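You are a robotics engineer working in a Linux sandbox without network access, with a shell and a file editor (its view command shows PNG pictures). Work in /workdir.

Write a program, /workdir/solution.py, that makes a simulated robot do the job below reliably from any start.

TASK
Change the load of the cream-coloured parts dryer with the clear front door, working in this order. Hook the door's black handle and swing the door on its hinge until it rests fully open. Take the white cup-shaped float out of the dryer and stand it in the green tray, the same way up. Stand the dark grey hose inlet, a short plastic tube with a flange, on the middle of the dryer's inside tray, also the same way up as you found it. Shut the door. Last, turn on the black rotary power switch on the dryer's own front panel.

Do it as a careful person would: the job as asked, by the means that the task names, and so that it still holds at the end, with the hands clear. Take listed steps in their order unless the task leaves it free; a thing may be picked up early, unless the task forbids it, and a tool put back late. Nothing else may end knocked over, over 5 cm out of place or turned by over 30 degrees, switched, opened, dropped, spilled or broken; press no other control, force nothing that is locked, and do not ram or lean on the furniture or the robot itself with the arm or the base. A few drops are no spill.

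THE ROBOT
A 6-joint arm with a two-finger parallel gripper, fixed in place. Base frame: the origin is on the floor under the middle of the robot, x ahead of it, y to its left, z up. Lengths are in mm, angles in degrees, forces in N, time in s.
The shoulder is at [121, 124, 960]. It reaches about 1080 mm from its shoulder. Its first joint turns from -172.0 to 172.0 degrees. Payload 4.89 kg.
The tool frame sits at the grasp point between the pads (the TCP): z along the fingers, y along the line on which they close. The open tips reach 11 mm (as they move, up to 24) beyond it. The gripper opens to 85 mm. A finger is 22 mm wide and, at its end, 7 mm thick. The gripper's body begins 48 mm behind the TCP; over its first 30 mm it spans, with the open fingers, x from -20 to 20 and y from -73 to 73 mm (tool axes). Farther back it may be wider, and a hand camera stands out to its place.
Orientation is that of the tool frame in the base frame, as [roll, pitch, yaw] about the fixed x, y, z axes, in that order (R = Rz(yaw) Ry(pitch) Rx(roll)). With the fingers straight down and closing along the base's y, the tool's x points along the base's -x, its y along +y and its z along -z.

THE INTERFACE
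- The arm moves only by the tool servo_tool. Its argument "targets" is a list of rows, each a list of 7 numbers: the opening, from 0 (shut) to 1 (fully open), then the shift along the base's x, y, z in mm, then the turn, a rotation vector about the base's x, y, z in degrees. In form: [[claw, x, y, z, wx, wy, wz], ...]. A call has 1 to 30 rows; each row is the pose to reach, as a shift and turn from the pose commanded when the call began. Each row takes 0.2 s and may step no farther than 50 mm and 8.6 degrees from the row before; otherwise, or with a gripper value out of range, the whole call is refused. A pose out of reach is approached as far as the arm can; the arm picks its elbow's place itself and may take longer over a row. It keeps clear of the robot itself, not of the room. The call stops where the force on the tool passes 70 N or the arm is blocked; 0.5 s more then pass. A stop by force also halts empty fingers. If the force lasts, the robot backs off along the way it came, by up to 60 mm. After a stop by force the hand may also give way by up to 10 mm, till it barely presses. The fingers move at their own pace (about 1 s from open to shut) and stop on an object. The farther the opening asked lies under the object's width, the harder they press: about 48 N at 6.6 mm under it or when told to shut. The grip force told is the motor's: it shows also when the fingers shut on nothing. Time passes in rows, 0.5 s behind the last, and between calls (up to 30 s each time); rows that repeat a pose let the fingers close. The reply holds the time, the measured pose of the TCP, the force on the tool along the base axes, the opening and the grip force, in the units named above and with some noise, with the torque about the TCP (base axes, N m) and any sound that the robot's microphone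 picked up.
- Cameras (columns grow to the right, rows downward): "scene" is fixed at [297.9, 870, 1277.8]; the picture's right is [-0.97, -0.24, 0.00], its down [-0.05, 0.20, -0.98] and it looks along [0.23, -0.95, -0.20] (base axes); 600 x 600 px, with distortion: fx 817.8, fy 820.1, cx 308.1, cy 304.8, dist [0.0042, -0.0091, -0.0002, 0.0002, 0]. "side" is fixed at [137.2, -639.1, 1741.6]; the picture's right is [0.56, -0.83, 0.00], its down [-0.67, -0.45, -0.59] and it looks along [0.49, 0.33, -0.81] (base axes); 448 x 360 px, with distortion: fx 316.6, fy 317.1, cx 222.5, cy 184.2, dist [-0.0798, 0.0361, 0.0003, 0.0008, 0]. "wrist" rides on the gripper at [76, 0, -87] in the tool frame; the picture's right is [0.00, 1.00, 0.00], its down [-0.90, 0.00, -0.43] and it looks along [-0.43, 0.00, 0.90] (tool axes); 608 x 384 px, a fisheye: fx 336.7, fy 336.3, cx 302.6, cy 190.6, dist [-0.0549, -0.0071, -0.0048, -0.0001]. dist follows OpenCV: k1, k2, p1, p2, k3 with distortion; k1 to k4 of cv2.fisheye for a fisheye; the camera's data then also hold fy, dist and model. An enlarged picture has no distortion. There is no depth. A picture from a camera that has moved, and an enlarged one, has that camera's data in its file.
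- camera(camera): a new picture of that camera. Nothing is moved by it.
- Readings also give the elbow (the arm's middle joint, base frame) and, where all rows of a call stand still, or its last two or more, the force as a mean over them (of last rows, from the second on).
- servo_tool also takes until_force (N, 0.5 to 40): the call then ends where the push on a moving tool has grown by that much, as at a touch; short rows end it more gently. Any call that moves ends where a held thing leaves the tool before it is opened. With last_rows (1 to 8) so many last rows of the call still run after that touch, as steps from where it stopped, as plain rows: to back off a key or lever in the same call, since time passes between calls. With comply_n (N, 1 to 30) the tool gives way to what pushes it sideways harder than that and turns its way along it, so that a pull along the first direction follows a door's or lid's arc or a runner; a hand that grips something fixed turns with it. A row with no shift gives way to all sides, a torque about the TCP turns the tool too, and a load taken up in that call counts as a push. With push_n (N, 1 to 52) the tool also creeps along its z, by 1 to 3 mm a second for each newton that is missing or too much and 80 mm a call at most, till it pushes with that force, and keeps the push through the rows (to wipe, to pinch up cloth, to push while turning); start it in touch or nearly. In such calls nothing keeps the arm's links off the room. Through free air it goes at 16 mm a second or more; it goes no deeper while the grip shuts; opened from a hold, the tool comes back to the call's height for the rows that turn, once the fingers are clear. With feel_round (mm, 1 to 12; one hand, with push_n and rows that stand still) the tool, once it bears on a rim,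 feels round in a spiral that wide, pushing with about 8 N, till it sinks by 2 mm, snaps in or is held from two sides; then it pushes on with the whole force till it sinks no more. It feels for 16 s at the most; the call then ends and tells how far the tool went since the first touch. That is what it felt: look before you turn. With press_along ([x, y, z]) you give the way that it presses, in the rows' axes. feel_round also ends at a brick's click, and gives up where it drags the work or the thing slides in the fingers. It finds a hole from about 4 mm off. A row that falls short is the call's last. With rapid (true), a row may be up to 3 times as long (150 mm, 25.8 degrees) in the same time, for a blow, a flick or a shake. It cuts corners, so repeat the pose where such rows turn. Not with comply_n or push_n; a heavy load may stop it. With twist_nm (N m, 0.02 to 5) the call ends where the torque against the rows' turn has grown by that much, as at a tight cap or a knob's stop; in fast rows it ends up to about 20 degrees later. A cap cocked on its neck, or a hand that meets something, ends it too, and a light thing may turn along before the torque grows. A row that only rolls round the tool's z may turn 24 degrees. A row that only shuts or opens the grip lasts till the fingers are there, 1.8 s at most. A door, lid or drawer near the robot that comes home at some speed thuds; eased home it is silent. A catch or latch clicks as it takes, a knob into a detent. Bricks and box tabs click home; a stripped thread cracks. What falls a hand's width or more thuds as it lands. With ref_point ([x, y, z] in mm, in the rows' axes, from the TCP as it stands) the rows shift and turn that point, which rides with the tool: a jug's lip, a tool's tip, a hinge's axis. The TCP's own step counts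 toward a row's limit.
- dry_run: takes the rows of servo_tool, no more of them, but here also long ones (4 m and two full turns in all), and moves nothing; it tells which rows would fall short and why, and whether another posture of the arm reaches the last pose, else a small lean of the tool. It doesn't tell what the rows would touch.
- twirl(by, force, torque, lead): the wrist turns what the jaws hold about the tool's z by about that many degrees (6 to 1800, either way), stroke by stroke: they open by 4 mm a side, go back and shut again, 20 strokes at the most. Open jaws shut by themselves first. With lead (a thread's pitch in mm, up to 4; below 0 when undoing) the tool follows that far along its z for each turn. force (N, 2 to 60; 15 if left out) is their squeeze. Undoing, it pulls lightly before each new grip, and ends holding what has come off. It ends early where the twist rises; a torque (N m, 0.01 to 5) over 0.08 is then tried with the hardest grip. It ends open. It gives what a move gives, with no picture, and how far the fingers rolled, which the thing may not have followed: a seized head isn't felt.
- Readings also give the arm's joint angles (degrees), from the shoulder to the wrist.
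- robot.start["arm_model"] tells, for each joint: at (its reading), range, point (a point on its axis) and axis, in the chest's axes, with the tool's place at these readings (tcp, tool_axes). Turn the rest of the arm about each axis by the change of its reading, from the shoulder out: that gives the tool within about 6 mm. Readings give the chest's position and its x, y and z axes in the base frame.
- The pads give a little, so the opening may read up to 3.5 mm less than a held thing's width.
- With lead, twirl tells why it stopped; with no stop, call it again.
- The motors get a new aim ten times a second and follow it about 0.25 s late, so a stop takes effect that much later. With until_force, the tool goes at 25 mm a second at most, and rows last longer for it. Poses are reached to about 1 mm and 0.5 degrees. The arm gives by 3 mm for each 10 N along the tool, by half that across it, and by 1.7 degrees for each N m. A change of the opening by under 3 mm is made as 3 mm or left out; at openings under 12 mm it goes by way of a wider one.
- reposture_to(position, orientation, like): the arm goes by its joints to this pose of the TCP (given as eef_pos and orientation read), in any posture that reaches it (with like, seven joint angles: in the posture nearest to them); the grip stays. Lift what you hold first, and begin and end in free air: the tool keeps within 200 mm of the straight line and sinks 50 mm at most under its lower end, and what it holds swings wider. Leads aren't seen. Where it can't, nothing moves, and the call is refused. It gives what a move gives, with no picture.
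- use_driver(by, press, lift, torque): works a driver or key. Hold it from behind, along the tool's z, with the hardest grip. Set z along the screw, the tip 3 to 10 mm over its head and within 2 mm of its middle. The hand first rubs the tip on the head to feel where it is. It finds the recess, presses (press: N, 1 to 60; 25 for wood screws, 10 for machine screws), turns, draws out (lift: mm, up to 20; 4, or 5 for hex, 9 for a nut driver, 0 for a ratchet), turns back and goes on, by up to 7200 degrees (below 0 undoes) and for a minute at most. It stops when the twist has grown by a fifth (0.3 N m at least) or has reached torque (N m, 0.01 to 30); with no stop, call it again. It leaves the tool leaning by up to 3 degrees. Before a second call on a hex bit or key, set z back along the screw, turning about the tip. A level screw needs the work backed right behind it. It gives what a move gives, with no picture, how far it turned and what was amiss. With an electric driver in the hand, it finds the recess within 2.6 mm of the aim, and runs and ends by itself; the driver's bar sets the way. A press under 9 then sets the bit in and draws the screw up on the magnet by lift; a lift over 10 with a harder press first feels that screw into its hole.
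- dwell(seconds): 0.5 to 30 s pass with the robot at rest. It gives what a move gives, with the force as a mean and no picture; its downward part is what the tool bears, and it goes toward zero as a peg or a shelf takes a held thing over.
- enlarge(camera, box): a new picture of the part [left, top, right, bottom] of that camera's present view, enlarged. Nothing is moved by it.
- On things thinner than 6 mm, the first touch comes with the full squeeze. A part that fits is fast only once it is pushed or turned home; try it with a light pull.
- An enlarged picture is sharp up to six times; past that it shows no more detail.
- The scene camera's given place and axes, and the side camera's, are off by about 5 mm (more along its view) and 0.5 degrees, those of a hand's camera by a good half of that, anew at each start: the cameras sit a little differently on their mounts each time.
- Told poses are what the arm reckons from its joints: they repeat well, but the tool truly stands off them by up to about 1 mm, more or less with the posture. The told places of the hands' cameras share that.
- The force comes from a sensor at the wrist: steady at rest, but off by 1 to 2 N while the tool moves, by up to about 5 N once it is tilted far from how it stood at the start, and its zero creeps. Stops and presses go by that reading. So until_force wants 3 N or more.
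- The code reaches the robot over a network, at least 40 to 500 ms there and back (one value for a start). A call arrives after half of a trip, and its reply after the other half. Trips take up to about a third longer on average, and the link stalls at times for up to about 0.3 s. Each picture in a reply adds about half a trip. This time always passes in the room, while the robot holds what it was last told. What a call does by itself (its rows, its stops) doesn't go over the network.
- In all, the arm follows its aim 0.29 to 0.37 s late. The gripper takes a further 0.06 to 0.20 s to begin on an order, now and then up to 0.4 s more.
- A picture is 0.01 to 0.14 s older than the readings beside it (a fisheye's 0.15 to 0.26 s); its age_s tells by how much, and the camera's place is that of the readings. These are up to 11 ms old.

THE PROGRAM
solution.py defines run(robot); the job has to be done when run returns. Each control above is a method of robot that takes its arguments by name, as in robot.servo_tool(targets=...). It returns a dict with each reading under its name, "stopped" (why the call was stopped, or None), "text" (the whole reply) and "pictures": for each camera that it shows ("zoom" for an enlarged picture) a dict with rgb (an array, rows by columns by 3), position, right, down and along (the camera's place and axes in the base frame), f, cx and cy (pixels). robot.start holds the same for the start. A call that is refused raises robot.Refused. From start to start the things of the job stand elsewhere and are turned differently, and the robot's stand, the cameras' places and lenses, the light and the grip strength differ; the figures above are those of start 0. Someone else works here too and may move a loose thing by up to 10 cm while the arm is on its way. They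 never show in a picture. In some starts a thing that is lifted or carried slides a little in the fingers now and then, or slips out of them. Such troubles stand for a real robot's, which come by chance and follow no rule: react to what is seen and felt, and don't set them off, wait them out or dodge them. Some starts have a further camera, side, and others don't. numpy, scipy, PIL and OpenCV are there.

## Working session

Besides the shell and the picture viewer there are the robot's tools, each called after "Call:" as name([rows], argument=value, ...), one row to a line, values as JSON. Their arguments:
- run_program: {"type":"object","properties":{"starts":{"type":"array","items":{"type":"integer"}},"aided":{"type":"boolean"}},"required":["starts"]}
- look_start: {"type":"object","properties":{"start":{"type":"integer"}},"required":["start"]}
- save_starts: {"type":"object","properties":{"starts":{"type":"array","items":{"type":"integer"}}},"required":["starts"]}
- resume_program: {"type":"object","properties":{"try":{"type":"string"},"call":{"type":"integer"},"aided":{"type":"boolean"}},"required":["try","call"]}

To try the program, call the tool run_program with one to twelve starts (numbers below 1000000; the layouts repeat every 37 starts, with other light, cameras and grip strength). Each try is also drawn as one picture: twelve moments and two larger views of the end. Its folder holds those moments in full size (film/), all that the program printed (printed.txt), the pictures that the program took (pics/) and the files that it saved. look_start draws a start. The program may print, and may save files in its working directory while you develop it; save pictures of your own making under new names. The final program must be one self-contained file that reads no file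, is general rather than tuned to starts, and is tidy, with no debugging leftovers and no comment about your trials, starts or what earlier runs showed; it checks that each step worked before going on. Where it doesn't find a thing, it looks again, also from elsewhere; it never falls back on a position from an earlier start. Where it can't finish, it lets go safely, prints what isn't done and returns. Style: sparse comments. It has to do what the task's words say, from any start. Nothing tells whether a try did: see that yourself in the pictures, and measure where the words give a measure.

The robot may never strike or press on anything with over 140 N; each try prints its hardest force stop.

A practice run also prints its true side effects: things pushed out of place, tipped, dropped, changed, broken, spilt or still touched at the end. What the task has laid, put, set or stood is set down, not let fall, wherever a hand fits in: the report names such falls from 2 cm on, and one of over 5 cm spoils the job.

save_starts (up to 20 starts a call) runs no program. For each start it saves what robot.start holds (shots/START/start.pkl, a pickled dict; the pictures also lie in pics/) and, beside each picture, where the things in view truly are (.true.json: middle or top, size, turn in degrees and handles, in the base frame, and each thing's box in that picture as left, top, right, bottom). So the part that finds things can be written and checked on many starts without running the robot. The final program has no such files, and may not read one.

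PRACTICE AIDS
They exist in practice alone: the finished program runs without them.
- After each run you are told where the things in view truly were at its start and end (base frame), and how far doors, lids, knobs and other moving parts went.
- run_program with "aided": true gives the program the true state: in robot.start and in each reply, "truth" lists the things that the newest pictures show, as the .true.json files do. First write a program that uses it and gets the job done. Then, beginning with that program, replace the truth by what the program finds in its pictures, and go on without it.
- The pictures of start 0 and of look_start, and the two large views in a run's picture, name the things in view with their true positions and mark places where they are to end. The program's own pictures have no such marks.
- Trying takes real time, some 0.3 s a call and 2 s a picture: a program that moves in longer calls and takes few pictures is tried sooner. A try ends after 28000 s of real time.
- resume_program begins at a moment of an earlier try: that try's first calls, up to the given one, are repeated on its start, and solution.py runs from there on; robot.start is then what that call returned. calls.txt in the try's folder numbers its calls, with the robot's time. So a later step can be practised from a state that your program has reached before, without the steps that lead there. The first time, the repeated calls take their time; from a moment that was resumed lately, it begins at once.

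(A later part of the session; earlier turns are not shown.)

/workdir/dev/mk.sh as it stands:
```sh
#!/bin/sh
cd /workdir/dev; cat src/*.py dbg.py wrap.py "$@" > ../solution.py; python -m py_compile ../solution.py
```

Call:
run_program(starts=[52,53,54,56,59,60,62,63,64,65])

```text
start 52: the program ran to its end; ended at 189 s after 87 calls; force stops 0; side effects: hose inlet was let fall 4 cm into its place; picture: runs/023_start52/film.png
truly, at the start (base frame, mm): parts dryer door middle [718.0, -371.0, 968.0], turned to 0.0 degrees (shut 0.0, open 110.0); unwelded float middle [769.0, -441.0, 888.0], turned -63.0 degrees; washing bench good tray top [472.0, -416.0, 808.0], turned -45.0 degrees; hose inlet middle [267.0, -425.0, 821.0], turned -102.0 degrees; parts dryer tray top [792.0, -438.0, 862.0], turned -135.0 degrees; parts dryer power switch middle [587.0, -496.0, 936.0], turned to 0.0 degrees (shut 0.0, open 90.0); parts dryer start button middle [537.0, -553.0, 936.0], slid to -0.0 (shut 0.0, open 4.0); washing bench good tray middle [472.0, -416.0, 825.0], turned -45.0 degrees; dirty mould backing plate middle [243.0, -577.0, 813.0], turned -135.0 degrees
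truly, at the end (base frame, mm): parts dryer door middle [750.0, -136.0, 968.0], turned to 110.0 degrees (shut 0.0, open 110.0); unwelded float middle [469.0, -419.0, 834.0], turned -143.0 degrees; washing bench good tray top [472.0, -416.0, 808.0], turned -45.0 degrees; hose inlet middle [269.0, -424.0, 821.0], turned -86.0 degrees; parts dryer tray top [792.0, -438.0, 862.0], turned -135.0 degrees; parts dryer power switch middle [587.0, -496.0, 936.0], turned to 0.0 degrees (shut 0.0, open 90.0); washing bench good tray middle [472.0, -416.0, 825.0], turned -45.0 degrees; wet washed fan shell middle [574.0, -190.0, 809.0], turned -133.0 degrees; dirty mould backing plate middle [243.0, -577.0, 813.0], turned -135.0 degrees; parts dryer start button middle [537.0, -553.0, 936.0], slid to -0.0 (shut 0.0, open 4.0); wet washed fan shell middle [648.0, -115.0, 809.0], turned -133.0 degrees
truly, parts that move: parts dryer door turns from 0 (shut) to 110 (open) degrees: 0 at the start, 0 to 110 on the way, 110 at the end; parts dryer power switch turns from 0 (shut) to 90 (open) degrees: 0 at the start, 0 to 0 on the way, 0 at the end; parts dryer start button slides from 0 (shut) to 4 (open) mm: -0 at the start, -0 to -0 on the way, -0 at the end; parts dryer fan turns from 0 (shut) to 360 (open) degrees: 0 at the start, 0 to 0 on the way, 0 at the end; ultrasonic bath start button slides from 0 (shut) to 4 (open) mm: -0 at the start, -0 to -0 on the way, -0 at the end; ultrasonic bath power switch turns from 0 (shut) to 90 (open) degrees: -0 at the start, -0 to -0 on the way, -0 at the end; washing bench left drawer slides from 0 (shut) to 360 (open) mm: 0 at the start, 0 to 0 on the way, 0 at the end; washing bench right drawer slides from 0 (shut) to 360 (open) mm: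 0 at the start, 0 to 0 on the way, 0 at the end
Stopped: the arm was stopped on its way (out of reach). Not done: standing the hose inlet in the dryer, shutting the door, turning on the power.

start 53: the program ran to its end; ended at 264 s after 120 calls; force stops 0; side effects: none; picture: runs/023_start53/film.png
truly, at the start (base frame, mm): parts dryer door middle [753.0, -406.0, 968.0], turned to 0.0 degrees (shut 0.0, open 110.0); unwelded float middle [855.0, -488.0, 888.0], turned -83.0 degrees; washing bench good tray top [513.0, -383.0, 808.0], turned -40.0 degrees; hose inlet middle [414.0, -500.0, 821.0], turned -93.0 degrees; parts dryer tray top [827.0, -474.0, 862.0], turned -135.0 degrees; parts dryer power switch middle [622.0, -531.0, 936.0], turned to 0.0 degrees (shut 0.0, open 90.0); dirty mould backing plate middle [282.0, -609.0, 813.0], turned -135.0 degrees; clean mould backing plate middle [141.0, -750.0, 813.0], turned -135.0 degrees; parts dryer start button middle [572.0, -588.0, 936.0], slid to -0.0 (shut 0.0, open 4.0)
truly, at the end (base frame, mm): parts dryer door middle [753.0, -406.0, 968.0], turned to 0.0 degrees (shut 0.0, open 110.0); unwelded float middle [512.0, -385.0, 834.0], turned -158.0 degrees; washing bench good tray top [513.0, -383.0, 808.0], turned -40.0 degrees; hose inlet middle [829.0, -476.0, 883.0], turned -126.0 degrees; parts dryer tray top [827.0, -474.0, 862.0], turned -135.0 degrees; parts dryer power switch middle [622.0, -531.0, 936.0], turned to 90.0 degrees (shut 0.0, open 90.0); washing bench good tray middle [513.0, -383.0, 825.0], turned -40.0 degrees; parts dryer start button middle [572.0, -588.0, 936.0], slid to -0.0 (shut 0.0, open 4.0); wet washed fan shell middle [614.0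, -221.0, 809.0], turned -133.0 degrees; dirty mould backing plate middle [282.0, -609.0, 813.0], turned -135.0 degrees; wet washed fan shell middle [687.0, -147.0, 809.0], turned -133.0 degrees
truly, parts that move: parts dryer door turns from 0 (shut) to 110 (open) degrees: 0 at the start, 0 to 110 on the way, 0 at the end; parts dryer power switch turns from 0 (shut) to 90 (open) degrees: 0 at the start, 0 to 90 on the way, 90 at the end; parts dryer start button slides from 0 (shut) to 4 (open) mm: -0 at the start, -0 to -0 on the way, -0 at the end; parts dryer fan turns from 0 (shut) to 360 (open) degrees: 0 at the start, 0 to 0 on the way, 0 at the end; ultrasonic bath start button slides from 0 (shut) to 4 (open) mm: -0 at the start, -0 to -0 on the way, -0 at the end; ultrasonic bath power switch turns from 0 (shut) to 90 (open) degrees: -0 at the start, -0 to -0 on the way, -0 at the end; washing bench left drawer slides from 0 (shut) to 360 (open) mm: 0 at the start, 0 to 0 on the way, 0 at the end; washing bench right drawer slides from 0 (shut) to 360 (open) mm: 0 at the start, 0 to 0 on the way, 0 at the end

start 54: the program ran to its end; ended at 290 s after 122 calls; force stops 0; side effects: none; picture: runs/023_start54/film.png
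truly, at the start (base frame, mm): parts dryer door middle [789.0, -300.0, 968.0], turned to 0.0 degrees (shut 0.0, open 110.0); unwelded float middle [892.0, -366.0, 888.0], turned -134.0 degrees; washing bench good tray top [410.0, -478.0, 808.0], turned 151.0 degrees; hose inlet middle [242.0, -550.0, 821.0], turned 135.0 degrees; parts dryer tray top [863.0, -368.0, 862.0], turned -135.0 degrees; parts dryer power switch middle [658.0, -425.0, 936.0], turned to 0.0 degrees (shut 0.0, open 90.0); wet washed fan shell middle [576.0, -187.0, 809.0], turned -133.0 degrees; wet washed fan shell middle [503.0, -261.0, 809.0], turned -133.0 degrees; parts dryer start button middle [608.0, -482.0, 936.0], slid to -0.0 (shut 0.0, open 4.0)
truly, at the end (base frame, mm): parts dryer door middle [789.0, -300.0, 968.0], turned to -0.0 degrees (shut 0.0, open 110.0); unwelded float middle [411.0, -477.0, 834.0], turned 156.0 degrees; washing bench good tray top [410.0, -478.0, 808.0], turned 151.0 degrees; hose inlet middle [865.0, -371.0, 883.0], turned -41.0 degrees; parts dryer tray top [863.0, -368.0, 862.0], turned -135.0 degrees; parts dryer power switch middle [658.0, -425.0, 936.0], turned to 90.0 degrees (shut 0.0, open 90.0); wet washed fan shell middle [503.0, -261.0, 809.0], turned -133.0 degrees; parts dryer start button middle [608.0, -482.0, 936.0], slid to -0.0 (shut 0.0, open 4.0); wet washed fan shell middle [576.0, -187.0, 809.0], turned -133.0 degrees; washing bench good tray middle [410.0, -478.0, 825.0], turned 151.0 degrees
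truly, parts that move: parts dryer door turns from 0 (shut) to 110 (open) degrees: 0 at the start, 0 to 110 on the way, -0 at the end; parts dryer power switch turns from 0 (shut) to 90 (open) degrees: 0 at the start, 0 to 90 on the way, 90 at the end; parts dryer start button slides from 0 (shut) to 4 (open) mm: -0 at the start, -0 to -0 on the way, -0 at the end; parts dryer fan turns from 0 (shut) to 360 (open) degrees: 0 at the start, 0 to 0 on the way, 0 at the end; ultrasonic bath start button slides from 0 (shut) to 4 (open) mm: -0 at the start, -0 to -0 on the way, -0 at the end; ultrasonic bath power switch turns from 0 (shut) to 90 (open) degrees: -0 at the start, -0 to -0 on the way, -0 at the end; washing bench left drawer slides from 0 (shut) to 360 (open) mm: 0 at the start, 0 to 0 on the way, 0 at the end; washing bench right drawer slides from 0 (shut) to 360 (open) mm: 0 at the start, 0 to 0 on the way, 0 at the end

start 56: the program ran to its end; ended at 277 s after 128 calls; force stops 0; side effects: none; picture: runs/023_start56/film.png
truly, at the start (base frame, mm): parts dryer door middle [789.0, -371.0, 968.0], turned to 0.0 degrees (shut 0.0, open 110.0); unwelded float middle [898.0, -440.0, 888.0], turned -97.0 degrees; washing bench good tray top [501.0, -492.0, 808.0], turned -60.0 degrees; hose inlet middle [322.0, -425.0, 821.0], turned 46.0 degrees; parts dryer tray top [863.0, -438.0, 862.0], turned -135.0 degrees; parts dryer power switch middle [658.0, -496.0, 936.0], turned to 0.0 degrees (shut 0.0, open 90.0); wet washed fan shell middle [633.0, -202.0, 809.0], turned -133.0 degrees; wet washed fan shell middle [707.0, -127.0, 809.0], turned -133.0 degrees
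truly, at the end (base frame, mm): parts dryer door middle [789.0, -371.0, 968.0], turned to -0.0 degrees (shut 0.0, open 110.0); unwelded float middle [500.0, -492.0, 834.0], turned 168.0 degrees; washing bench good tray top [501.0, -492.0, 808.0], turned -60.0 degrees; hose inlet middle [864.0, -441.0, 883.0], turned 85.0 degrees; parts dryer tray top [863.0, -438.0, 862.0], turned -135.0 degrees; parts dryer power switch middle [658.0, -496.0, 936.0], turned to 90.0 degrees (shut 0.0, open 90.0); parts dryer start button middle [608.0, -553.0, 936.0], slid to -0.0 (shut 0.0, open 4.0); washing bench good tray middle [501.0, -492.0, 825.0], turned -60.0 degrees; wet washed fan shell middle [633.0, -202.0, 809.0], turned -133.0 degrees; wet washed fan shell middle [707.0, -127.0, 809.0], turned -133.0 degrees; dirty mould backing plate middle [302.0, -589.0, 813.0], turned -135.0 degrees
truly, parts that move: parts dryer door turns from 0 (shut) to 110 (open) degrees: 0 at the start, 0 to 110 on the way, -0 at the end; parts dryer power switch turns from 0 (shut) to 90 (open) degrees: 0 at the start, 0 to 90 on the way, 90 at the end; parts dryer start button slides from 0 (shut) to 4 (open) mm: -0 at the start, -0 to -0 on the way, -0 at the end; ultrasonic bath start button slides from 0 (shut) to 4 (open) mm: -0 at the start, -0 to -0 on the way, -0 at the end; ultrasonic bath power switch turns from 0 (shut) to 90 (open) degrees: -0 at the start, -0 to -0 on the way, -0 at the end; washing bench left drawer slides from 0 (shut) to 360 (open) mm: 0 at the start, 0 to 0 on the way, 0 at the end; parts dryer fan turns from 0 (shut) to 360 (open) degrees: 0 at the start, 0 to 0 on the way, 0 at the end; washing bench right drawer slides from 0 (shut) to 360 (open) mm: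 0 at the start, 0 to 0 on the way, 0 at the end

start 59: the program ran to its end; ended at 310 s after 149 calls; force stops 0; side effects: none; picture: runs/023_start59/film.png
truly, at the start (base frame, mm): parts dryer door middle [770.0, 295.0, 968.0], turned to 0.0 degrees (shut 0.0, open 110.0); unwelded float middle [900.0, 276.0, 888.0], turned 73.0 degrees; washing bench good tray top [639.0, 180.0, 808.0], turned 91.0 degrees; hose inlet middle [484.0, -133.0, 821.0], turned -68.0 degrees; parts dryer tray top [870.0, 300.0, 862.0], turned -90.0 degrees; parts dryer power switch middle [766.0, 114.0, 936.0], turned to 0.0 degrees (shut 0.0, open 90.0); washing bench good tray middle [639.0, 180.0, 825.0], turned 91.0 degrees; wet washed fan shell middle [540.0, 350.0, 809.0], turned -88.0 degrees; parts dryer start button middle [771.0, 39.0, 936.0], slid to -0.0 (shut 0.0, open 4.0)
truly, at the end (base frame, mm): parts dryer door middle [770.0, 295.0, 968.0], turned to -0.0 degrees (shut 0.0, open 110.0); unwelded float middle [624.0, 149.0, 834.0], turned 155.0 degrees; washing bench good tray top [639.0, 180.0, 808.0], turned 91.0 degrees; hose inlet middle [873.0, 299.0, 883.0], turned 14.0 degrees; parts dryer tray top [870.0, 300.0, 862.0], turned -90.0 degrees; parts dryer power switch middle [766.0, 114.0, 936.0], turned to 90.0 degrees (shut 0.0, open 90.0); washing bench good tray middle [639.0, 180.0, 825.0], turned 91.0 degrees; parts dryer start button middle [771.0, 39.0, 936.0], slid to -0.0 (shut 0.0, open 4.0); wet washed fan shell middle [540.0, 350.0, 809.0], turned -88.0 degrees; dirty mould backing plate middle [580.0, -158.0, 813.0], turned -90.0 degrees; wet washed fan shell middle [540.0, 455.0, 809.0], turned -88.0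 degrees
truly, parts that move: parts dryer door turns from 0 (shut) to 110 (open) degrees: 0 at the start, 0 to 110 on the way, -0 at the end; parts dryer power switch turns from 0 (shut) to 90 (open) degrees: 0 at the start, 0 to 90 on the way, 90 at the end; parts dryer start button slides from 0 (shut) to 4 (open) mm: -0 at the start, -0 to -0 on the way, -0 at the end; parts dryer fan turns from 0 (shut) to 360 (open) degrees: 0 at the start, 0 to 0 on the way, 0 at the end; ultrasonic bath start button slides from 0 (shut) to 4 (open) mm: -0 at the start, -0 to -0 on the way, -0 at the end; ultrasonic bath power switch turns from 0 (shut) to 90 (open) degrees: -0 at the start, -0 to -0 on the way, -0 at the end; washing bench left drawer slides from 0 (shut) to 360 (open) mm: 0 at the start, 0 to 0 on the way, 0 at the end; washing bench right drawer slides from 0 (shut) to 360 (open) mm: 0 at the start, 0 to 0 on the way, 0 at the end

start 60: the program ran to its end; ended at 269 s after 120 calls; force stops 0; side effects: none; picture: runs/023_start60/film.png
truly, at the start (base frame, mm): parts dryer door middle [789.0, -300.0, 968.0], turned to 0.0 degrees (shut 0.0, open 110.0); unwelded float middle [863.0, -334.0, 888.0], turned 109.0 degrees; washing bench good tray top [305.0, -477.0, 808.0], turned -44.0 degrees; hose inlet middle [255.0, -642.0, 821.0], turned 132.0 degrees; parts dryer tray top [863.0, -368.0, 862.0], turned -135.0 degrees; parts dryer power switch middle [658.0, -425.0, 936.0], turned to 0.0 degrees (shut 0.0, open 90.0); wet washed fan shell middle [544.0, -220.0, 809.0], turned -133.0 degrees
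truly, at the end (base frame, mm): parts dryer door middle [789.0, -300.0, 968.0], turned to 0.0 degrees (shut 0.0, open 110.0); unwelded float middle [307.0, -476.0, 834.0], turned 20.0 degrees; washing bench good tray top [305.0, -477.0, 808.0], turned -44.0 degrees; hose inlet middle [862.0, -368.0, 883.0], turned 80.0 degrees; parts dryer tray top [863.0, -368.0, 862.0], turned -135.0 degrees; parts dryer power switch middle [658.0, -425.0, 936.0], turned to 89.8 degrees (shut 0.0, open 90.0); wet washed fan shell middle [470.0, -293.0, 809.0], turned -133.0 degrees; parts dryer start button middle [608.0, -482.0, 936.0], slid to -0.0 (shut 0.0, open 4.0); wet washed fan shell middle [544.0, -220.0, 809.0], turned -133.0 degrees; washing bench good tray middle [305.0, -477.0, 825.0], turned -44.0 degrees
truly, parts that move: parts dryer door turns from 0 (shut) to 110 (open) degrees: 0 at the start, 0 to 110 on the way, 0 at the end; parts dryer power switch turns from 0 (shut) to 90 (open) degrees: 0 at the start, 0 to 89.8 on the way, 89.8 at the end; parts dryer start button slides from 0 (shut) to 4 (open) mm: -0 at the start, -0 to -0 on the way, -0 at the end; parts dryer fan turns from 0 (shut) to 360 (open) degrees: 0 at the start, 0 to 0 on the way, 0 at the end; ultrasonic bath start button slides from 0 (shut) to 4 (open) mm: -0 at the start, -0 to -0 on the way, -0 at the end; ultrasonic bath power switch turns from 0 (shut) to 90 (open) degrees: -0 at the start, -0 to -0 on the way, -0 at the end; washing bench left drawer slides from 0 (shut) to 360 (open) mm: 0 at the start, 0 to 0 on the way, 0 at the end; washing bench right drawer slides from 0 (shut) to 360 (open) mm: 0 at the start, 0 to 0 on the way, 0 at the end

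start 62: the program ran to its end; ended at 408 s after 194 calls; force stops 0; side effects: none; picture: runs/023_start62/film.png
truly, at the start (base frame, mm): parts dryer door middle [753.0, -335.0, 968.0], turned to 0.0 degrees (shut 0.0, open 110.0); unwelded float middle [822.0, -368.0, 888.0], turned 111.0 degrees; washing bench good tray top [301.0, -558.0, 808.0], turned -44.0 degrees; hose inlet middle [105.0, -576.0, 821.0], turned 163.0 degrees; parts dryer power switch middle [622.0, -461.0, 936.0], turned to 0.0 degrees (shut 0.0, open 90.0); wet washed fan shell middle [496.0, -268.0, 809.0], turned -133.0 degrees; wet washed fan shell middle [422.0, -342.0, 809.0], turned -133.0 degrees
truly, at the end (base frame, mm): parts dryer door middle [753.0, -335.0, 968.0], turned to -0.0 degrees (shut 0.0, open 110.0); unwelded float middle [302.0, -557.0, 834.0], turned 27.0 degrees; washing bench good tray top [301.0, -558.0, 808.0], turned -44.0 degrees; hose inlet middle [829.0, -404.0, 883.0], turned 163.0 degrees; parts dryer tray top [827.0, -403.0, 862.0], turned -135.0 degrees; parts dryer power switch middle [622.0, -461.0, 936.0], turned to 89.9 degrees (shut 0.0, open 90.0); wet washed fan shell middle [496.0, -268.0, 809.0], turned -133.0 degrees; parts dryer start button middle [572.0, -517.0, 936.0], slid to -0.0 (shut 0.0, open 4.0); wet washed fan shell middle [422.0, -342.0, 809.0], turned -133.0 degrees; washing bench good tray middle [301.0, -558.0, 825.0], turned -44.0 degrees
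truly, parts that move: parts dryer door turns from 0 (shut) to 110 (open) degrees: 0 at the start, 0 to 110 on the way, -0 at the end; parts dryer power switch turns from 0 (shut) to 90 (open) degrees: 0 at the start, 0 to 89.9 on the way, 89.9 at the end; parts dryer start button slides from 0 (shut) to 4 (open) mm: -0 at the start, -0 to -0 on the way, -0 at the end; parts dryer fan turns from 0 (shut) to 360 (open) degrees: 0 at the start, 0 to 0 on the way, 0 at the end; ultrasonic bath start button slides from 0 (shut) to 4 (open) mm: -0 at the start, -0 to -0 on the way, -0 at the end; ultrasonic bath power switch turns from 0 (shut) to 90 (open) degrees: -0 at the start, -0 to -0 on the way, -0 at the end; washing bench left drawer slides from 0 (shut) to 360 (open) mm: 0 at the start, 0 to 0 on the way, 0 at the end; washing bench right drawer slides from 0 (shut) to 360 (open) mm: 0 at the start, 0 to 0 on the way, 0 at the end

start 63: the program ran to its end; ended at 309 s after 123 calls; force stops 0; side effects: none; picture: runs/023_start63/film.png
truly, at the start (base frame, mm): parts dryer door middle [789.0, -300.0, 968.0], turned to 0.0 degrees (shut 0.0, open 110.0); unwelded float middle [869.0, -340.0, 888.0], turned -83.0 degrees; washing bench good tray top [484.0, -397.0, 808.0], turned 151.0 degrees; hose inlet middle [145.0, -551.0, 821.0], turned 72.0 degrees; parts dryer tray top [863.0, -368.0, 862.0], turned -135.0 degrees; parts dryer power switch middle [658.0, -425.0, 936.0], turned to 0.0 degrees (shut 0.0, open 90.0); wet washed fan shell middle [649.0, -164.0, 809.0], turned -133.0 degrees; wet washed fan shell middle [575.0, -238.0, 809.0], turned -133.0 degrees
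truly, at the end (base frame, mm): parts dryer door middle [789.0, -300.0, 968.0], turned to -0.0 degrees (shut 0.0, open 110.0); unwelded float middle [484.0, -397.0, 834.0], turned -154.0 degrees; washing bench good tray top [484.0, -397.0, 808.0], turned 151.0 degrees; hose inlet middle [863.0, -366.0, 883.0], turned 133.0 degrees; parts dryer tray top [863.0, -368.0, 862.0], turned -135.0 degrees; parts dryer power switch middle [658.0, -425.0, 936.0], turned to 90.0 degrees (shut 0.0, open 90.0); parts dryer start button middle [608.0, -482.0, 936.0], slid to -0.0 (shut 0.0, open 4.0); wet washed fan shell middle [575.0, -238.0, 809.0], turned -133.0 degrees; washing bench good tray middle [484.0, -397.0, 825.0], turned 151.0 degrees; wet washed fan shell middle [649.0, -164.0, 809.0], turned -133.0 degrees
truly, parts that move: parts dryer door turns from 0 (shut) to 110 (open) degrees: 0 at the start, 0 to 110 on the way, -0 at the end; parts dryer power switch turns from 0 (shut) to 90 (open) degrees: 0 at the start, 0 to 90 on the way, 90 at the end; parts dryer start button slides from 0 (shut) to 4 (open) mm: -0 at the start, -0 to -0 on the way, -0 at the end; parts dryer fan turns from 0 (shut) to 360 (open) degrees: 0 at the start, 0 to 0 on the way, 0 at the end; ultrasonic bath start button slides from 0 (shut) to 4 (open) mm: -0 at the start, -0 to -0 on the way, -0 at the end; ultrasonic bath power switch turns from 0 (shut) to 90 (open) degrees: -0 at the start, -0 to -0 on the way, -0 at the end; washing bench left drawer slides from 0 (shut) to 360 (open) mm: 0 at the start, 0 to 0 on the way, 0 at the end; washing bench right drawer slides from 0 (shut) to 360 (open) mm: 0 at the start, 0 to 0 on the way, 0 at the end

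start 64: the program ran to its end; ended at 364 s after 169 calls; force stops 0; side effects: none; picture: runs/023_start64/film.png
truly, at the start (base frame, mm): parts dryer door middle [753.0, -406.0, 968.0], turned to 0.0 degrees (shut 0.0, open 110.0); unwelded float middle [868.0, -474.0, 888.0], turned -129.0 degrees; washing bench good tray top [389.0, -553.0, 808.0], turned -19.0 degrees; hose inlet middle [178.0, -608.0, 821.0], turned 177.0 degrees; parts dryer tray top [827.0, -474.0, 862.0], turned -135.0 degrees; parts dryer power switch middle [622.0, -531.0, 936.0], turned to 0.0 degrees (shut 0.0, open 90.0); dirty mould backing plate middle [144.0, -747.0, 813.0], turned -135.0 degrees; washing bench good tray middle [389.0, -553.0, 825.0], turned -19.0 degrees
truly, at the end (base frame, mm): parts dryer door middle [753.0, -406.0, 968.0], turned to -0.0 degrees (shut 0.0, open 110.0); unwelded float middle [387.0, -556.0, 834.0], turned 176.0 degrees; washing bench good tray top [389.0, -553.0, 808.0], turned -19.0 degrees; hose inlet middle [826.0, -475.0, 883.0], turned -138.0 degrees; parts dryer tray top [827.0, -474.0, 862.0], turned -135.0 degrees; parts dryer power switch middle [622.0, -531.0, 936.0], turned to 89.9 degrees (shut 0.0, open 90.0); wet washed fan shell middle [475.0, -359.0, 809.0], turned -133.0 degrees; parts dryer start button middle [572.0, -588.0, 936.0], slid to -0.0 (shut 0.0, open 4.0); wet washed fan shell middle [549.0, -285.0, 809.0], turned -133.0 degrees; washing bench good tray middle [389.0, -553.0, 825.0], turned -19.0 degrees
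truly, parts that move: parts dryer door turns from 0 (shut) to 110 (open) degrees: 0 at the start, 0 to 110 on the way, -0 at the end; parts dryer power switch turns from 0 (shut) to 90 (open) degrees: 0 at the start, 0 to 89.9 on the way, 89.9 at the end; parts dryer start button slides from 0 (shut) to 4 (open) mm: -0 at the start, -0 to -0 on the way, -0 at the end; parts dryer fan turns from 0 (shut) to 360 (open) degrees: 0 at the start, 0 to 0 on the way, 0 at the end; ultrasonic bath start button slides from 0 (shut) to 4 (open) mm: -0 at the start, -0 to -0 on the way, -0 at the end; ultrasonic bath power switch turns from 0 (shut) to 90 (open) degrees: -0 at the start, -0 to -0 on the way, -0 at the end; washing bench left drawer slides from 0 (shut) to 360 (open) mm: 0 at the start, 0 to 0 on the way, 0 at the end; washing bench right drawer slides from 0 (shut) to 360 (open) mm: 0 at the start, 0 to 0 on the way, 0 at the end

start 65: the program ran to its end; ended at 460 s after 199 calls; force stops 0; side effects: none; picture: runs/023_start65/film.png
truly, at the start (base frame, mm): parts dryer door middle [720.0, 345.0, 968.0], turned to 0.0 degrees (shut 0.0, open 110.0); unwelded float middle [841.0, 352.0, 888.0], turned 31.0 degrees; washing bench good tray top [559.0, -161.0, 808.0], turned -173.0 degrees; hose inlet middle [510.0, -319.0, 821.0], turned -180.0 degrees; parts dryer tray top [820.0, 350.0, 862.0], turned -90.0 degrees; parts dryer power switch middle [716.0, 164.0, 936.0], turned to 0.0 degrees (shut 0.0, open 90.0); wet washed fan shell middle [490.0, 174.0, 809.0], turned -88.0 degrees; wet washed fan shell middle [490.0, 69.0, 809.0], turned -88.0 degrees; parts dryer start button middle [721.0, 89.0, 936.0], slid to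 -0.0 (shut 0.0, open 4.0)
truly, at the end (base frame, mm): parts dryer door middle [720.0, 345.0, 968.0], turned to -0.0 degrees (shut 0.0, open 110.0); unwelded float middle [559.0, -162.0, 834.0], turned 13.0 degrees; washing bench good tray top [559.0, -161.0, 808.0], turned -174.0 degrees; hose inlet middle [823.0, 348.0, 883.0], turned 5.0 degrees; parts dryer tray top [820.0, 350.0, 862.0], turned -90.0 degrees; parts dryer power switch middle [716.0, 164.0, 936.0], turned to 89.5 degrees (shut 0.0, open 90.0); wet washed fan shell middle [490.0, 174.0, 809.0], turned -88.0 degrees; parts dryer start button middle [721.0, 89.0, 936.0], slid to -0.0 (shut 0.0, open 4.0); wet washed fan shell middle [490.0, 69.0, 809.0], turned -88.0 degrees; washing bench good tray middle [559.0, -161.0, 825.0], turned -174.0 degrees
truly, parts that move: parts dryer door turns from 0 (shut) to 110 (open) degrees: 0 at the start, 0 to 110 on the way, -0 at the end; parts dryer power switch turns from 0 (shut) to 90 (open) degrees: 0 at the start, 0 to 89.5 on the way, 89.5 at the end; parts dryer start button slides from 0 (shut) to 4 (open) mm: -0 at the start, -0 to -0 on the way, -0 at the end; parts dryer fan turns from 0 (shut) to 360 (open) degrees: 0 at the start, 0 to 0 on the way, 0 at the end; ultrasonic bath start button slides from 0 (shut) to 4 (open) mm: -0 at the start, -0 to -0 on the way, -0 at the end; ultrasonic bath power switch turns from 0 (shut) to 90 (open) degrees: -0 at the start, -0 to -0 on the way, -0 at the end; washing bench left drawer slides from 0 (shut) to 360 (open) mm: 0 at the start, 0 to 0 on the way, 0 at the end; washing bench right drawer slides from 0 (shut) to 360 (open) mm: 0 at the start, 0 to 0 on the way, 0 at the end
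```

```bash
cd /workdir/runs; ls 023_start52 | head; tail -16 023_start52/calls.txt | cut -c1-420; for s in 53 54 56 59 60 62 63 64 65; do echo $s $(grep -c "left the tool" 023_start$s/calls.txt) $(grep -c "out of reach" 023_start$s/calls.txt) $(grep -c thud 023_start$s/calls.txt); done
```

```text
calls.txt
film
film.png
pics
printed.txt
solution.py
72 146.2 s servo_tool
73 153.0 s servo_tool
74 154.3 s servo_tool
75 155.4 s dwell
76 155.4 s camera
77 163.5 s servo_tool
78 168.2 s servo_tool
79 169.2 s dwell
80 169.3 s camera
81 176.8 s servo_tool
82 179.9 s servo_tool
83 181.0 s dwell
84 181.1 s camera
85 186.7 s servo_tool
86 188.1 s servo_tool
87 189.2 s servo_tool
53 0 0 0
54 0 0 0
56 0 0 0
59 0 0 0
60 0 0 0
62 0 0 0
63 0 0 0
64 0 0 0
65 0 0 0
```

View /workdir/runs/023_start52/film.png

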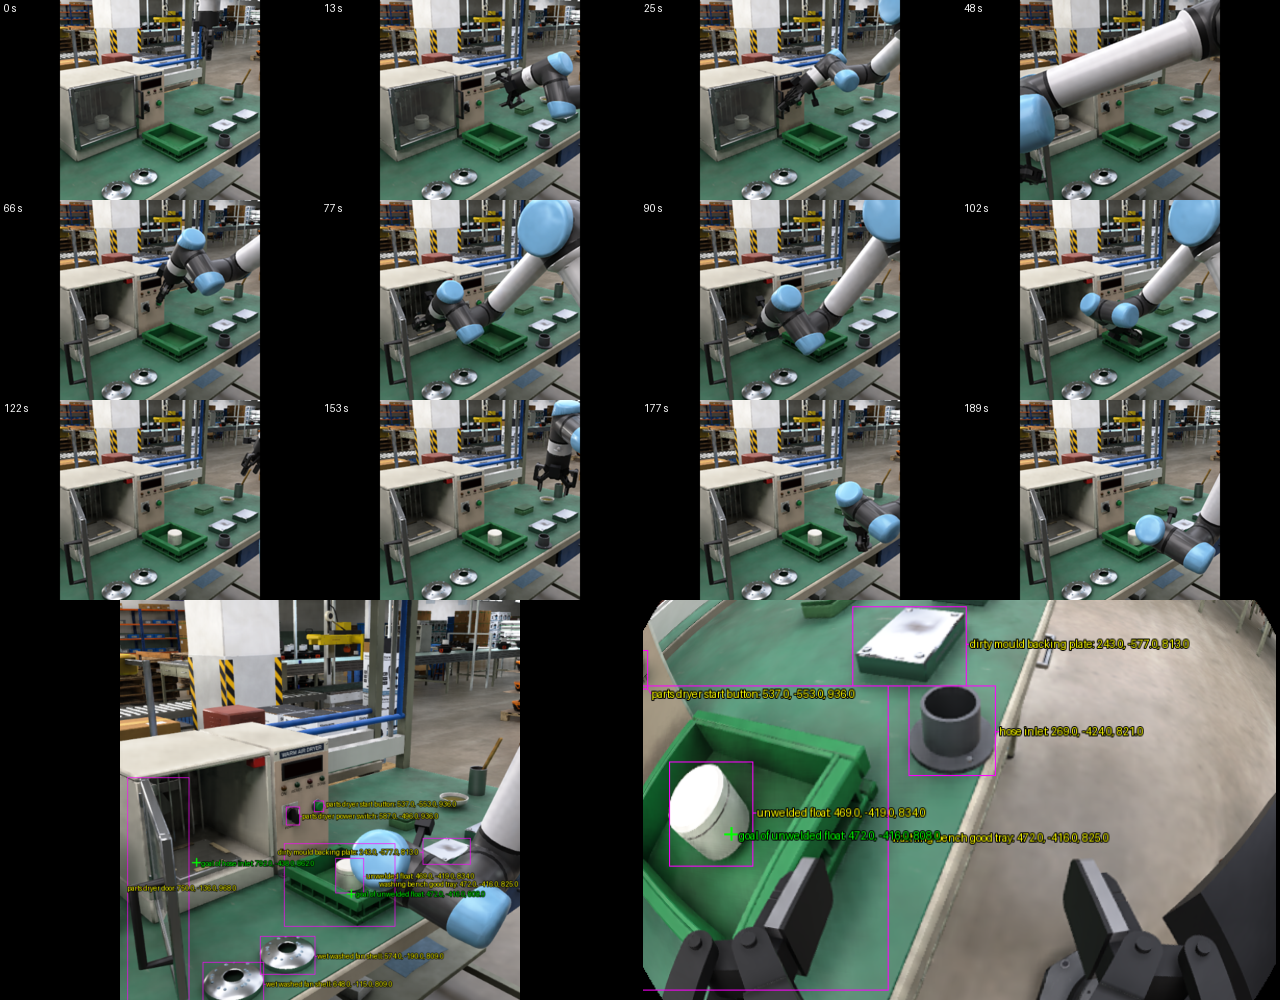

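```bash
cd /workdir/dev; ./mk.sh; ls ../runs | tail -2
```

```text
023_start64
023_start65
```

Call:
run_program(starts=[52,62,65], aided=true)

```text
start 52: the program ran to its end; ended at 341 s after 159 calls; force stops 0; side effects: none; picture: runs/024_start52/film.png
truly, at the start (base frame, mm): parts dryer door middle [718.0, -371.0, 968.0], turned to 0.0 degrees (shut 0.0, open 110.0); unwelded float middle [769.0, -441.0, 888.0], turned -63.0 degrees; washing bench good tray top [472.0, -416.0, 808.0], turned -45.0 degrees; hose inlet middle [267.0, -425.0, 821.0], turned -102.0 degrees; parts dryer tray top [792.0, -438.0, 862.0], turned -135.0 degrees; parts dryer power switch middle [587.0, -496.0, 936.0], turned to 0.0 degrees (shut 0.0, open 90.0); parts dryer start button middle [537.0, -553.0, 936.0], slid to -0.0 (shut 0.0, open 4.0); washing bench good tray middle [472.0, -416.0, 825.0], turned -45.0 degrees; dirty mould backing plate middle [243.0, -577.0, 813.0], turned -135.0 degrees
truly, at the end (base frame, mm): parts dryer door middle [718.0, -371.0, 968.0], turned to -0.0 degrees (shut 0.0, open 110.0); unwelded float middle [470.0, -418.0, 834.0], turned -142.0 degrees; washing bench good tray top [472.0, -416.0, 808.0], turned -45.0 degrees; hose inlet middle [792.0, -440.0, 883.0], turned -129.0 degrees; parts dryer tray top [792.0, -438.0, 862.0], turned -135.0 degrees; parts dryer power switch middle [587.0, -496.0, 936.0], turned to 90.0 degrees (shut 0.0, open 90.0); washing bench good tray middle [472.0, -416.0, 825.0], turned -45.0 degrees; parts dryer start button middle [537.0, -553.0, 936.0], slid to -0.0 (shut 0.0, open 4.0); wet washed fan shell middle [574.0, -190.0, 809.0], turned -133.0 degrees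; dirty mould backing plate middle [243.0, -577.0, 813.0], turned -135.0 degrees; wet washed fan shell middle [648.0, -115.0, 809.0], turned -133.0 degrees
truly, parts that move: parts dryer door turns from 0 (shut) to 110 (open) degrees: 0 at the start, 0 to 110 on the way, -0 at the end; parts dryer power switch turns from 0 (shut) to 90 (open) degrees: 0 at the start, 0 to 90 on the way, 90 at the end; parts dryer start button slides from 0 (shut) to 4 (open) mm: -0 at the start, -0 to -0 on the way, -0 at the end; parts dryer fan turns from 0 (shut) to 360 (open) degrees: 0 at the start, 0 to 0 on the way, 0 at the end; ultrasonic bath start button slides from 0 (shut) to 4 (open) mm: -0 at the start, -0 to -0 on the way, -0 at the end; ultrasonic bath power switch turns from 0 (shut) to 90 (open) degrees: -0 at the start, -0 to -0 on the way, -0 at the end; washing bench left drawer slides from 0 (shut) to 360 (open) mm: 0 at the start, 0 to 0 on the way, 0 at the end; washing bench right drawer slides from 0 (shut) to 360 (open) mm: 0 at the start, 0 to 0 on the way, 0 at the end

start 62: the program ran to its end; ended at 270 s after 125 calls; force stops 0; side effects: none; picture: runs/024_start62/film.png
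truly, at the start (base frame, mm): parts dryer door middle [753.0, -335.0, 968.0], turned to 0.0 degrees (shut 0.0, open 110.0); unwelded float middle [822.0, -368.0, 888.0], turned 111.0 degrees; washing bench good tray top [301.0, -558.0, 808.0], turned -44.0 degrees; hose inlet middle [105.0, -576.0, 821.0], turned 163.0 degrees; parts dryer power switch middle [622.0, -461.0, 936.0], turned to 0.0 degrees (shut 0.0, open 90.0); wet washed fan shell middle [496.0, -268.0, 809.0], turned -133.0 degrees; wet washed fan shell middle [422.0, -342.0, 809.0], turned -133.0 degrees
truly, at the end (base frame, mm): parts dryer door middle [753.0, -335.0, 968.0], turned to -0.0 degrees (shut 0.0, open 110.0); unwelded float middle [303.0, -555.0, 834.0], turned 27.0 degrees; washing bench good tray top [301.0, -558.0, 808.0], turned -44.0 degrees; hose inlet middle [829.0, -405.0, 883.0], turned -111.0 degrees; parts dryer tray top [827.0, -403.0, 862.0], turned -135.0 degrees; parts dryer power switch middle [622.0, -461.0, 936.0], turned to 89.8 degrees (shut 0.0, open 90.0); wet washed fan shell middle [496.0, -268.0, 809.0], turned -133.0 degrees; parts dryer start button middle [572.0, -517.0, 936.0], slid to -0.0 (shut 0.0, open 4.0); wet washed fan shell middle [422.0, -342.0, 809.0], turned -133.0 degrees; washing bench good tray middle [301.0, -558.0, 825.0], turned -44.0 degrees
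truly, parts that move: parts dryer door turns from 0 (shut) to 110 (open) degrees: 0 at the start, 0 to 110 on the way, -0 at the end; parts dryer power switch turns from 0 (shut) to 90 (open) degrees: 0 at the start, 0 to 89.9 on the way, 89.8 at the end; parts dryer start button slides from 0 (shut) to 4 (open) mm: -0 at the start, -0 to -0 on the way, -0 at the end; parts dryer fan turns from 0 (shut) to 360 (open) degrees: 0 at the start, 0 to 0 on the way, 0 at the end; ultrasonic bath start button slides from 0 (shut) to 4 (open) mm: -0 at the start, -0 to -0 on the way, -0 at the end; ultrasonic bath power switch turns from 0 (shut) to 90 (open) degrees: -0 at the start, -0 to -0 on the way, -0 at the end; washing bench left drawer slides from 0 (shut) to 360 (open) mm: 0 at the start, 0 to 0 on the way, 0 at the end; washing bench right drawer slides from 0 (shut) to 360 (open) mm: 0 at the start, 0 to 0 on the way, 0 at the end

start 65: the program ran to its end; ended at 354 s after 159 calls; force stops 0; side effects: none; picture: runs/024_start65/film.png
truly, at the start (base frame, mm): parts dryer door middle [720.0, 345.0, 968.0], turned to 0.0 degrees (shut 0.0, open 110.0); unwelded float middle [841.0, 352.0, 888.0], turned 31.0 degrees; washing bench good tray top [559.0, -161.0, 808.0], turned -173.0 degrees; hose inlet middle [510.0, -319.0, 821.0], turned -180.0 degrees; parts dryer tray top [820.0, 350.0, 862.0], turned -90.0 degrees; parts dryer power switch middle [716.0, 164.0, 936.0], turned to 0.0 degrees (shut 0.0, open 90.0); wet washed fan shell middle [490.0, 174.0, 809.0], turned -88.0 degrees; wet washed fan shell middle [490.0, 69.0, 809.0], turned -88.0 degrees; parts dryer start button middle [721.0, 89.0, 936.0], slid to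 -0.0 (shut 0.0, open 4.0)
truly, at the end (base frame, mm): parts dryer door middle [720.0, 345.0, 968.0], turned to -0.0 degrees (shut 0.0, open 110.0); unwelded float middle [559.0, -161.0, 834.0], turned -48.0 degrees; washing bench good tray top [559.0, -161.0, 808.0], turned -174.0 degrees; hose inlet middle [823.0, 349.0, 883.0], turned -107.0 degrees; parts dryer tray top [820.0, 350.0, 862.0], turned -90.0 degrees; parts dryer power switch middle [716.0, 164.0, 936.0], turned to 90.0 degrees (shut 0.0, open 90.0); wet washed fan shell middle [490.0, 174.0, 809.0], turned -88.0 degrees; parts dryer start button middle [721.0, 89.0, 936.0], slid to -0.0 (shut 0.0, open 4.0); wet washed fan shell middle [490.0, 69.0, 809.0], turned -88.0 degrees; washing bench good tray middle [559.0, -161.0, 825.0], turned -174.0 degrees
truly, parts that move: parts dryer door turns from 0 (shut) to 110 (open) degrees: 0 at the start, 0 to 110 on the way, -0 at the end; parts dryer power switch turns from 0 (shut) to 90 (open) degrees: 0 at the start, 0 to 90 on the way, 90 at the end; parts dryer start button slides from 0 (shut) to 4 (open) mm: -0 at the start, -0 to -0 on the way, -0 at the end; parts dryer fan turns from 0 (shut) to 360 (open) degrees: 0 at the start, 0 to 0 on the way, 0 at the end; ultrasonic bath start button slides from 0 (shut) to 4 (open) mm: -0 at the start, -0 to -0 on the way, -0 at the end; ultrasonic bath power switch turns from 0 (shut) to 90 (open) degrees: -0 at the start, -0 to -0 on the way, -0 at the end; washing bench left drawer slides from 0 (shut) to 360 (open) mm: 0 at the start, 0 to 0 on the way, 0 at the end; washing bench right drawer slides from 0 (shut) to 360 (open) mm: 0 at the start, 0 to 0 on the way, 0 at the end
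```

```bash
cd /workdir/dev; cp final_a.py ../solution.py; N=$(ls ../runs | tail -1 | cut -c1-3); grep -v '^ *$' ../runs/${N}_start52/printed.txt | grep -v "^#.*\(dwell\|camera\)" | tail -14 | cut -c1-420; for s in 62 65; do echo == $s; grep -E "raised|Stopped|study|take False|inspect None|Error|>> plan|follow_tray False|find_tray None|find_resting" ../runs/${N}_start$s/printed.txt | cut -c1-130; done
```

```text
#145 servo 8  t 310.4 [323.1 -73.  971.9] F [-0.2 -1.2  1.2] M [0.0, -0.1, -0.19] w 27.9 0.1 q [-72, 19, 110, 139, 41, -78]  
  . door_angle 0.0 0.73
>> see_door 0.0 (0.0s)
#148 servo 3  t 313.1 [322.8 -73.  971.7] F [-0.3 -1.3  1.2] M [0.01, -0.16, -0.22] w 24.0 0.0 q [-72, 19, 111, 140, 41, -77]  
#149 servo 10  t 316.0 [ 234.1 -166.7 1075.9] F [ 0.9 -1.4  1.4] M [-0.08, -0.13, -0.24] w 24.0 0.1 q [-74, 4, 120, 108, 16, -65]  
#150 repos 0  t 317.5 [ 213.7 -157.6 1122.8] F [ 0.8 -3.6  1.7] M [-0.28, -0.21, -0.45] w 24.0 0.0 q [-71, 3, 125, 85, -16, -40]  
#151 servo 20  t 322.3 [324.6 -90.9 935.7] F [ 0.5 -4.5  2.4] M [-0.25, -0.05, 0.1] w 24.0 0.0 q [-62, 20, 126, 56, -73, 0]  
#152 servo 14 {'until_force': 6} t 325.8 [326.3 -21.1 936.2] F [ 0.6 -4.2  2.1] M [-0.19, -0.05, 0.12] w 24.0 0.1 q [-60, 27, 114, 51, -75, 0]  
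#153 servo 3  t 327.7 [325.3 -20.9 936.1] F [-1.3 -4.   2.3] M [0.13, -0.06, 0.32] w 9.9 47.8 q [-59, 27, 114, 51, -76, 0]  
#154 servo 26  t 333.6 [325.6 -20.9 936.1] F [ 0.1 -4.6  1.9] M [-0.18, -0.05, -0.41] w 9.9 48.1 q [-59, 27, 114, 50, -76, 90]  {'heard': 'click'}
#155 servo 3  t 335.3 [325.6 -20.9 936.1] F [ 0.4 -4.2  1.7] M [-0.16, -0.06, 0.07] w 23.5 0.0 q [-59, 27, 114, 50, -76, 90]  
#156 servo 10  t 338.0 [ 326.7 -111.5  935.9] F [ 0.4 -3.3  2. ] M [-0.18, -0.04, 0.09] w 23.5 0.0 q [-63, 18, 129, 56, -72, 90]  
  . lamp_lit True
#159 servo 3  t 340.5 [ 325.5 -170.5  996.1] F [ 0.8 -3.9  2.2] M [-0.22, -0.05, 0.14] w 23.5 0.1 q [-67, 2, 135, 47, -68, 90]  
== 62
  . find_resting [118.  76.] t0 0.83 | [117.  69.] t0 0.45 | [117.  69.] t0 0.45
>> plan worth 21 grip 42,0.0 from h85 w16 to [ 619.2 -156.   834. ] up [0. 0. 1.] h0 w15 way 2 (1.4s)
  . find_resting [ 773. -280.] t0 0.80 | [ 773. -280.] t0 0.80 | [ 773. -280.] t0 0.80
  . find_resting [ 772. -281.] t0 0.77 | [ 772. -281.] t0 0.77 | [ 772. -281.] t0 0.77
>> plan worth 11 grip 46,0.0 from h0 w8 to [140. 106. 883.] up [0. 0. 1.] h85 w8 way 2 (1.5s)
  . find_resting [ 618. -156.] t0 0.90 | [ 399. -236.] t0 0.56 | [ 417. -222.] t0 0.43
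  . find_resting [ 618. -155.] t0 0.72 | [ 618. -155.] t0 0.72 | [ 622. -135.] t0 0.07
== 65
  . find_resting [137. 126.] t0 0.78 | [137. 126.] t0 0.78 | [137. 117.] t0 0.55
>> plan worth 17 grip 38,0.0 from h90 w16 to [ 649.5 -154.5  834. ] up [0. 0. 1.] h10 w12 way 2 (6.3s)
  . find_resting [ 810. -204.] t0 0.80 | [ 810. -204.] t0 0.80 | [ 433. -233.] t0 0.29
  . find_resting [ 808. -203.] t0 0.87 | [ 808. -203.] t0 0.87 | [ 808. -203.] t0 0.87
>> plan worth 13 grip 34,0.0 from h-100 w9 to [140. 106. 883.] up [0. 0. 1.] h80 w16 way 2 (1.8s)
>> take False (0.2s)
  . find_resting [ 809. -138.] t0 0.82 | [ 809. -138.] t0 0.82 | [ 809. -138.] t0 0.82
  . find_resting [ 807. -139.] t0 0.86 | [ 807. -139.] t0 0.86 | [ 807. -139.] t0 0.86
>> plan worth 21 grip 60,0.0 from h20 w16 to [ 208. -108.  821.] up [0. 0. 1.] h90 w17 way 3 (2.2s)
  . find_resting [ 209. -108.] t0 0.86 | [ 209. -108.] t0 0.86 | [ 220. -108.] t0 0.23
  . find_resting [ 209. -108.] t0 0.85 | [ 209. -108.] t0 0.85 | [ 209. -108.] t0 0.85
>> plan worth 22 grip 42,0.0 from h90 w16 to [140. 106. 883.] up [0. 0. 1.] h90 w16 way 2 (0.3s)
  . find_resting [ 650. -156.] t0 0.85 | [ 438. -237.] t0 0.60 | [ 455. -223.] t0 0.41
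  . find_resting [ 651. -154.] t0 0.70 | [ 651. -154.] t0 0.70 | [ 651. -154.] t0 0.70
```

```bash
cd /workdir; ls; ls dev dev/src; cmp solution.py dev/final_a.py && echo same; wc -l dev/src/*.py; cat dev/fin.sh dev/mk.sh dev/ev.sh dev/lg.sh dev/both.sh
```

```text
__pycache__
dev
pics
runs
shots
solution.py
start0
dev:
a.txt
b.txt
both.sh
common.py
dbg.py
door_search.py
e1.py
e2.py
e3.py
e4.py
e5.py
ed.py
ev.sh
fin.sh
final_a.py
holds.py
lg.sh
lib0.py
m_scene0.jpg
m_scene12.jpg
m_scene24.jpg
m_scene36.jpg
m_side0.jpg
m_side20.jpg
m_wrist0.jpg
m_wrist15.jpg
m_wrist30.jpg
mk.sh
mm.py
mont.py
o.png
plan_test.py
rect.py
sim.py
src
src_v1
src_v2
summ.py
t.py
t_bundle.py
t_coarse.py
t_door.py
t_fine.py
t_in.py
t_part.py
t_parts.py
t_parts2.py
t_tone.py
t_tray.py
t_two.py
tip.py
v.jpg
v2.jpg
wrap.py

dev/src:
a_head.py
b_kin.py
c_arm.py
d_view.py
e_dryer.py
f_things.py
g_plan.py
h_job.py
same
  128 dev/src/a_head.py
  186 dev/src/b_kin.py
  183 dev/src/c_arm.py
  136 dev/src/d_view.py
   96 dev/src/e_dryer.py
  248 dev/src/f_things.py
  224 dev/src/g_plan.py
  388 dev/src/h_job.py
 1589 total
#!/bin/sh
cd /workdir/dev; cat src/*.py > ../solution.py; python - <<'P'
import ast,re,collections
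src=open('/workdir/solution.py').read();t=ast.parse(src);words=collections.Counter(re.findall(r'\w+',src))
names=[n.name for n in ast.walk(t) if isinstance(n,(ast.FunctionDef,ast.ClassDef))]+[n.id for n in ast.walk(t) if isinstance(n,ast.Name) and isinstance(n.ctx,ast.Store)]
print('unused',sorted({n for n in names if words[n]<2}),'prints',src.count('print('),'lines',src.count('\n'),'longest',max(map(len,src.split('\n'))),'truth' in src)
for f in ast.walk(t):
    if isinstance(f,ast.FunctionDef):
        L={n.id for n in ast.walk(f) if isinstance(n,ast.Name) and isinstance(n.ctx,ast.Load)};S={n.id for n in ast.walk(f) if isinstance(n,ast.Name) and isinstance(n.ctx,ast.Store)}|{a.arg for a in f.args.args}
        if S-L-{'_','self'}: print(f.name,S-L-{'_','self'})
for i,l in enumerate(src.split('\n')):
    if len(l)>120: print(i+1,len(l),l[:70])
P
#!/bin/sh
cd /workdir/dev; cat src/*.py dbg.py wrap.py "$@" > ../solution.py; python -m py_compile ../solution.py
#!/bin/sh
for d in /workdir/runs/$1*; do echo "== $(basename $d) $(grep -c '^#' $d/printed.txt) calls; worths $(grep -o 'plan worth [-0-9]*' $d/printed.txt | cut -c12- | tr '\n' ' ') $(grep -o 'lamp_lit.*' $d/printed.txt| tr '\n' ' ')"; grep -E "TIPPED|raised|Stopped|study|groove|take False|inspect None|follow_tray False|Error" $d/printed.txt | cut -c1-170; done
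#!/bin/sh
for d in /workdir/runs/$1*; do echo "== $d $(grep -c '^#' $d/printed.txt) calls"; grep -v '^ *$' $d/printed.txt | grep -E -v "^#|${2:-^  \. find_r|find_tray|tray score|see_door|locate_dryer|locate_tray}|>> take True|>> bring Stop|^ {5}|follow_tray True" | cut -c1-170; done
#!/bin/sh
cd /workdir/dev; export OMP_NUM_THREADS=1 OPENBLAS_NUM_THREADS=1; (python sim.py $1 "$2" "range(0,19)" > a.txt 2>&1 & python sim.py $1 "$2" "range(19,37)" > b.txt 2>&1; wait); cat a.txt b.txt | cut -c1-${3:-420}
```

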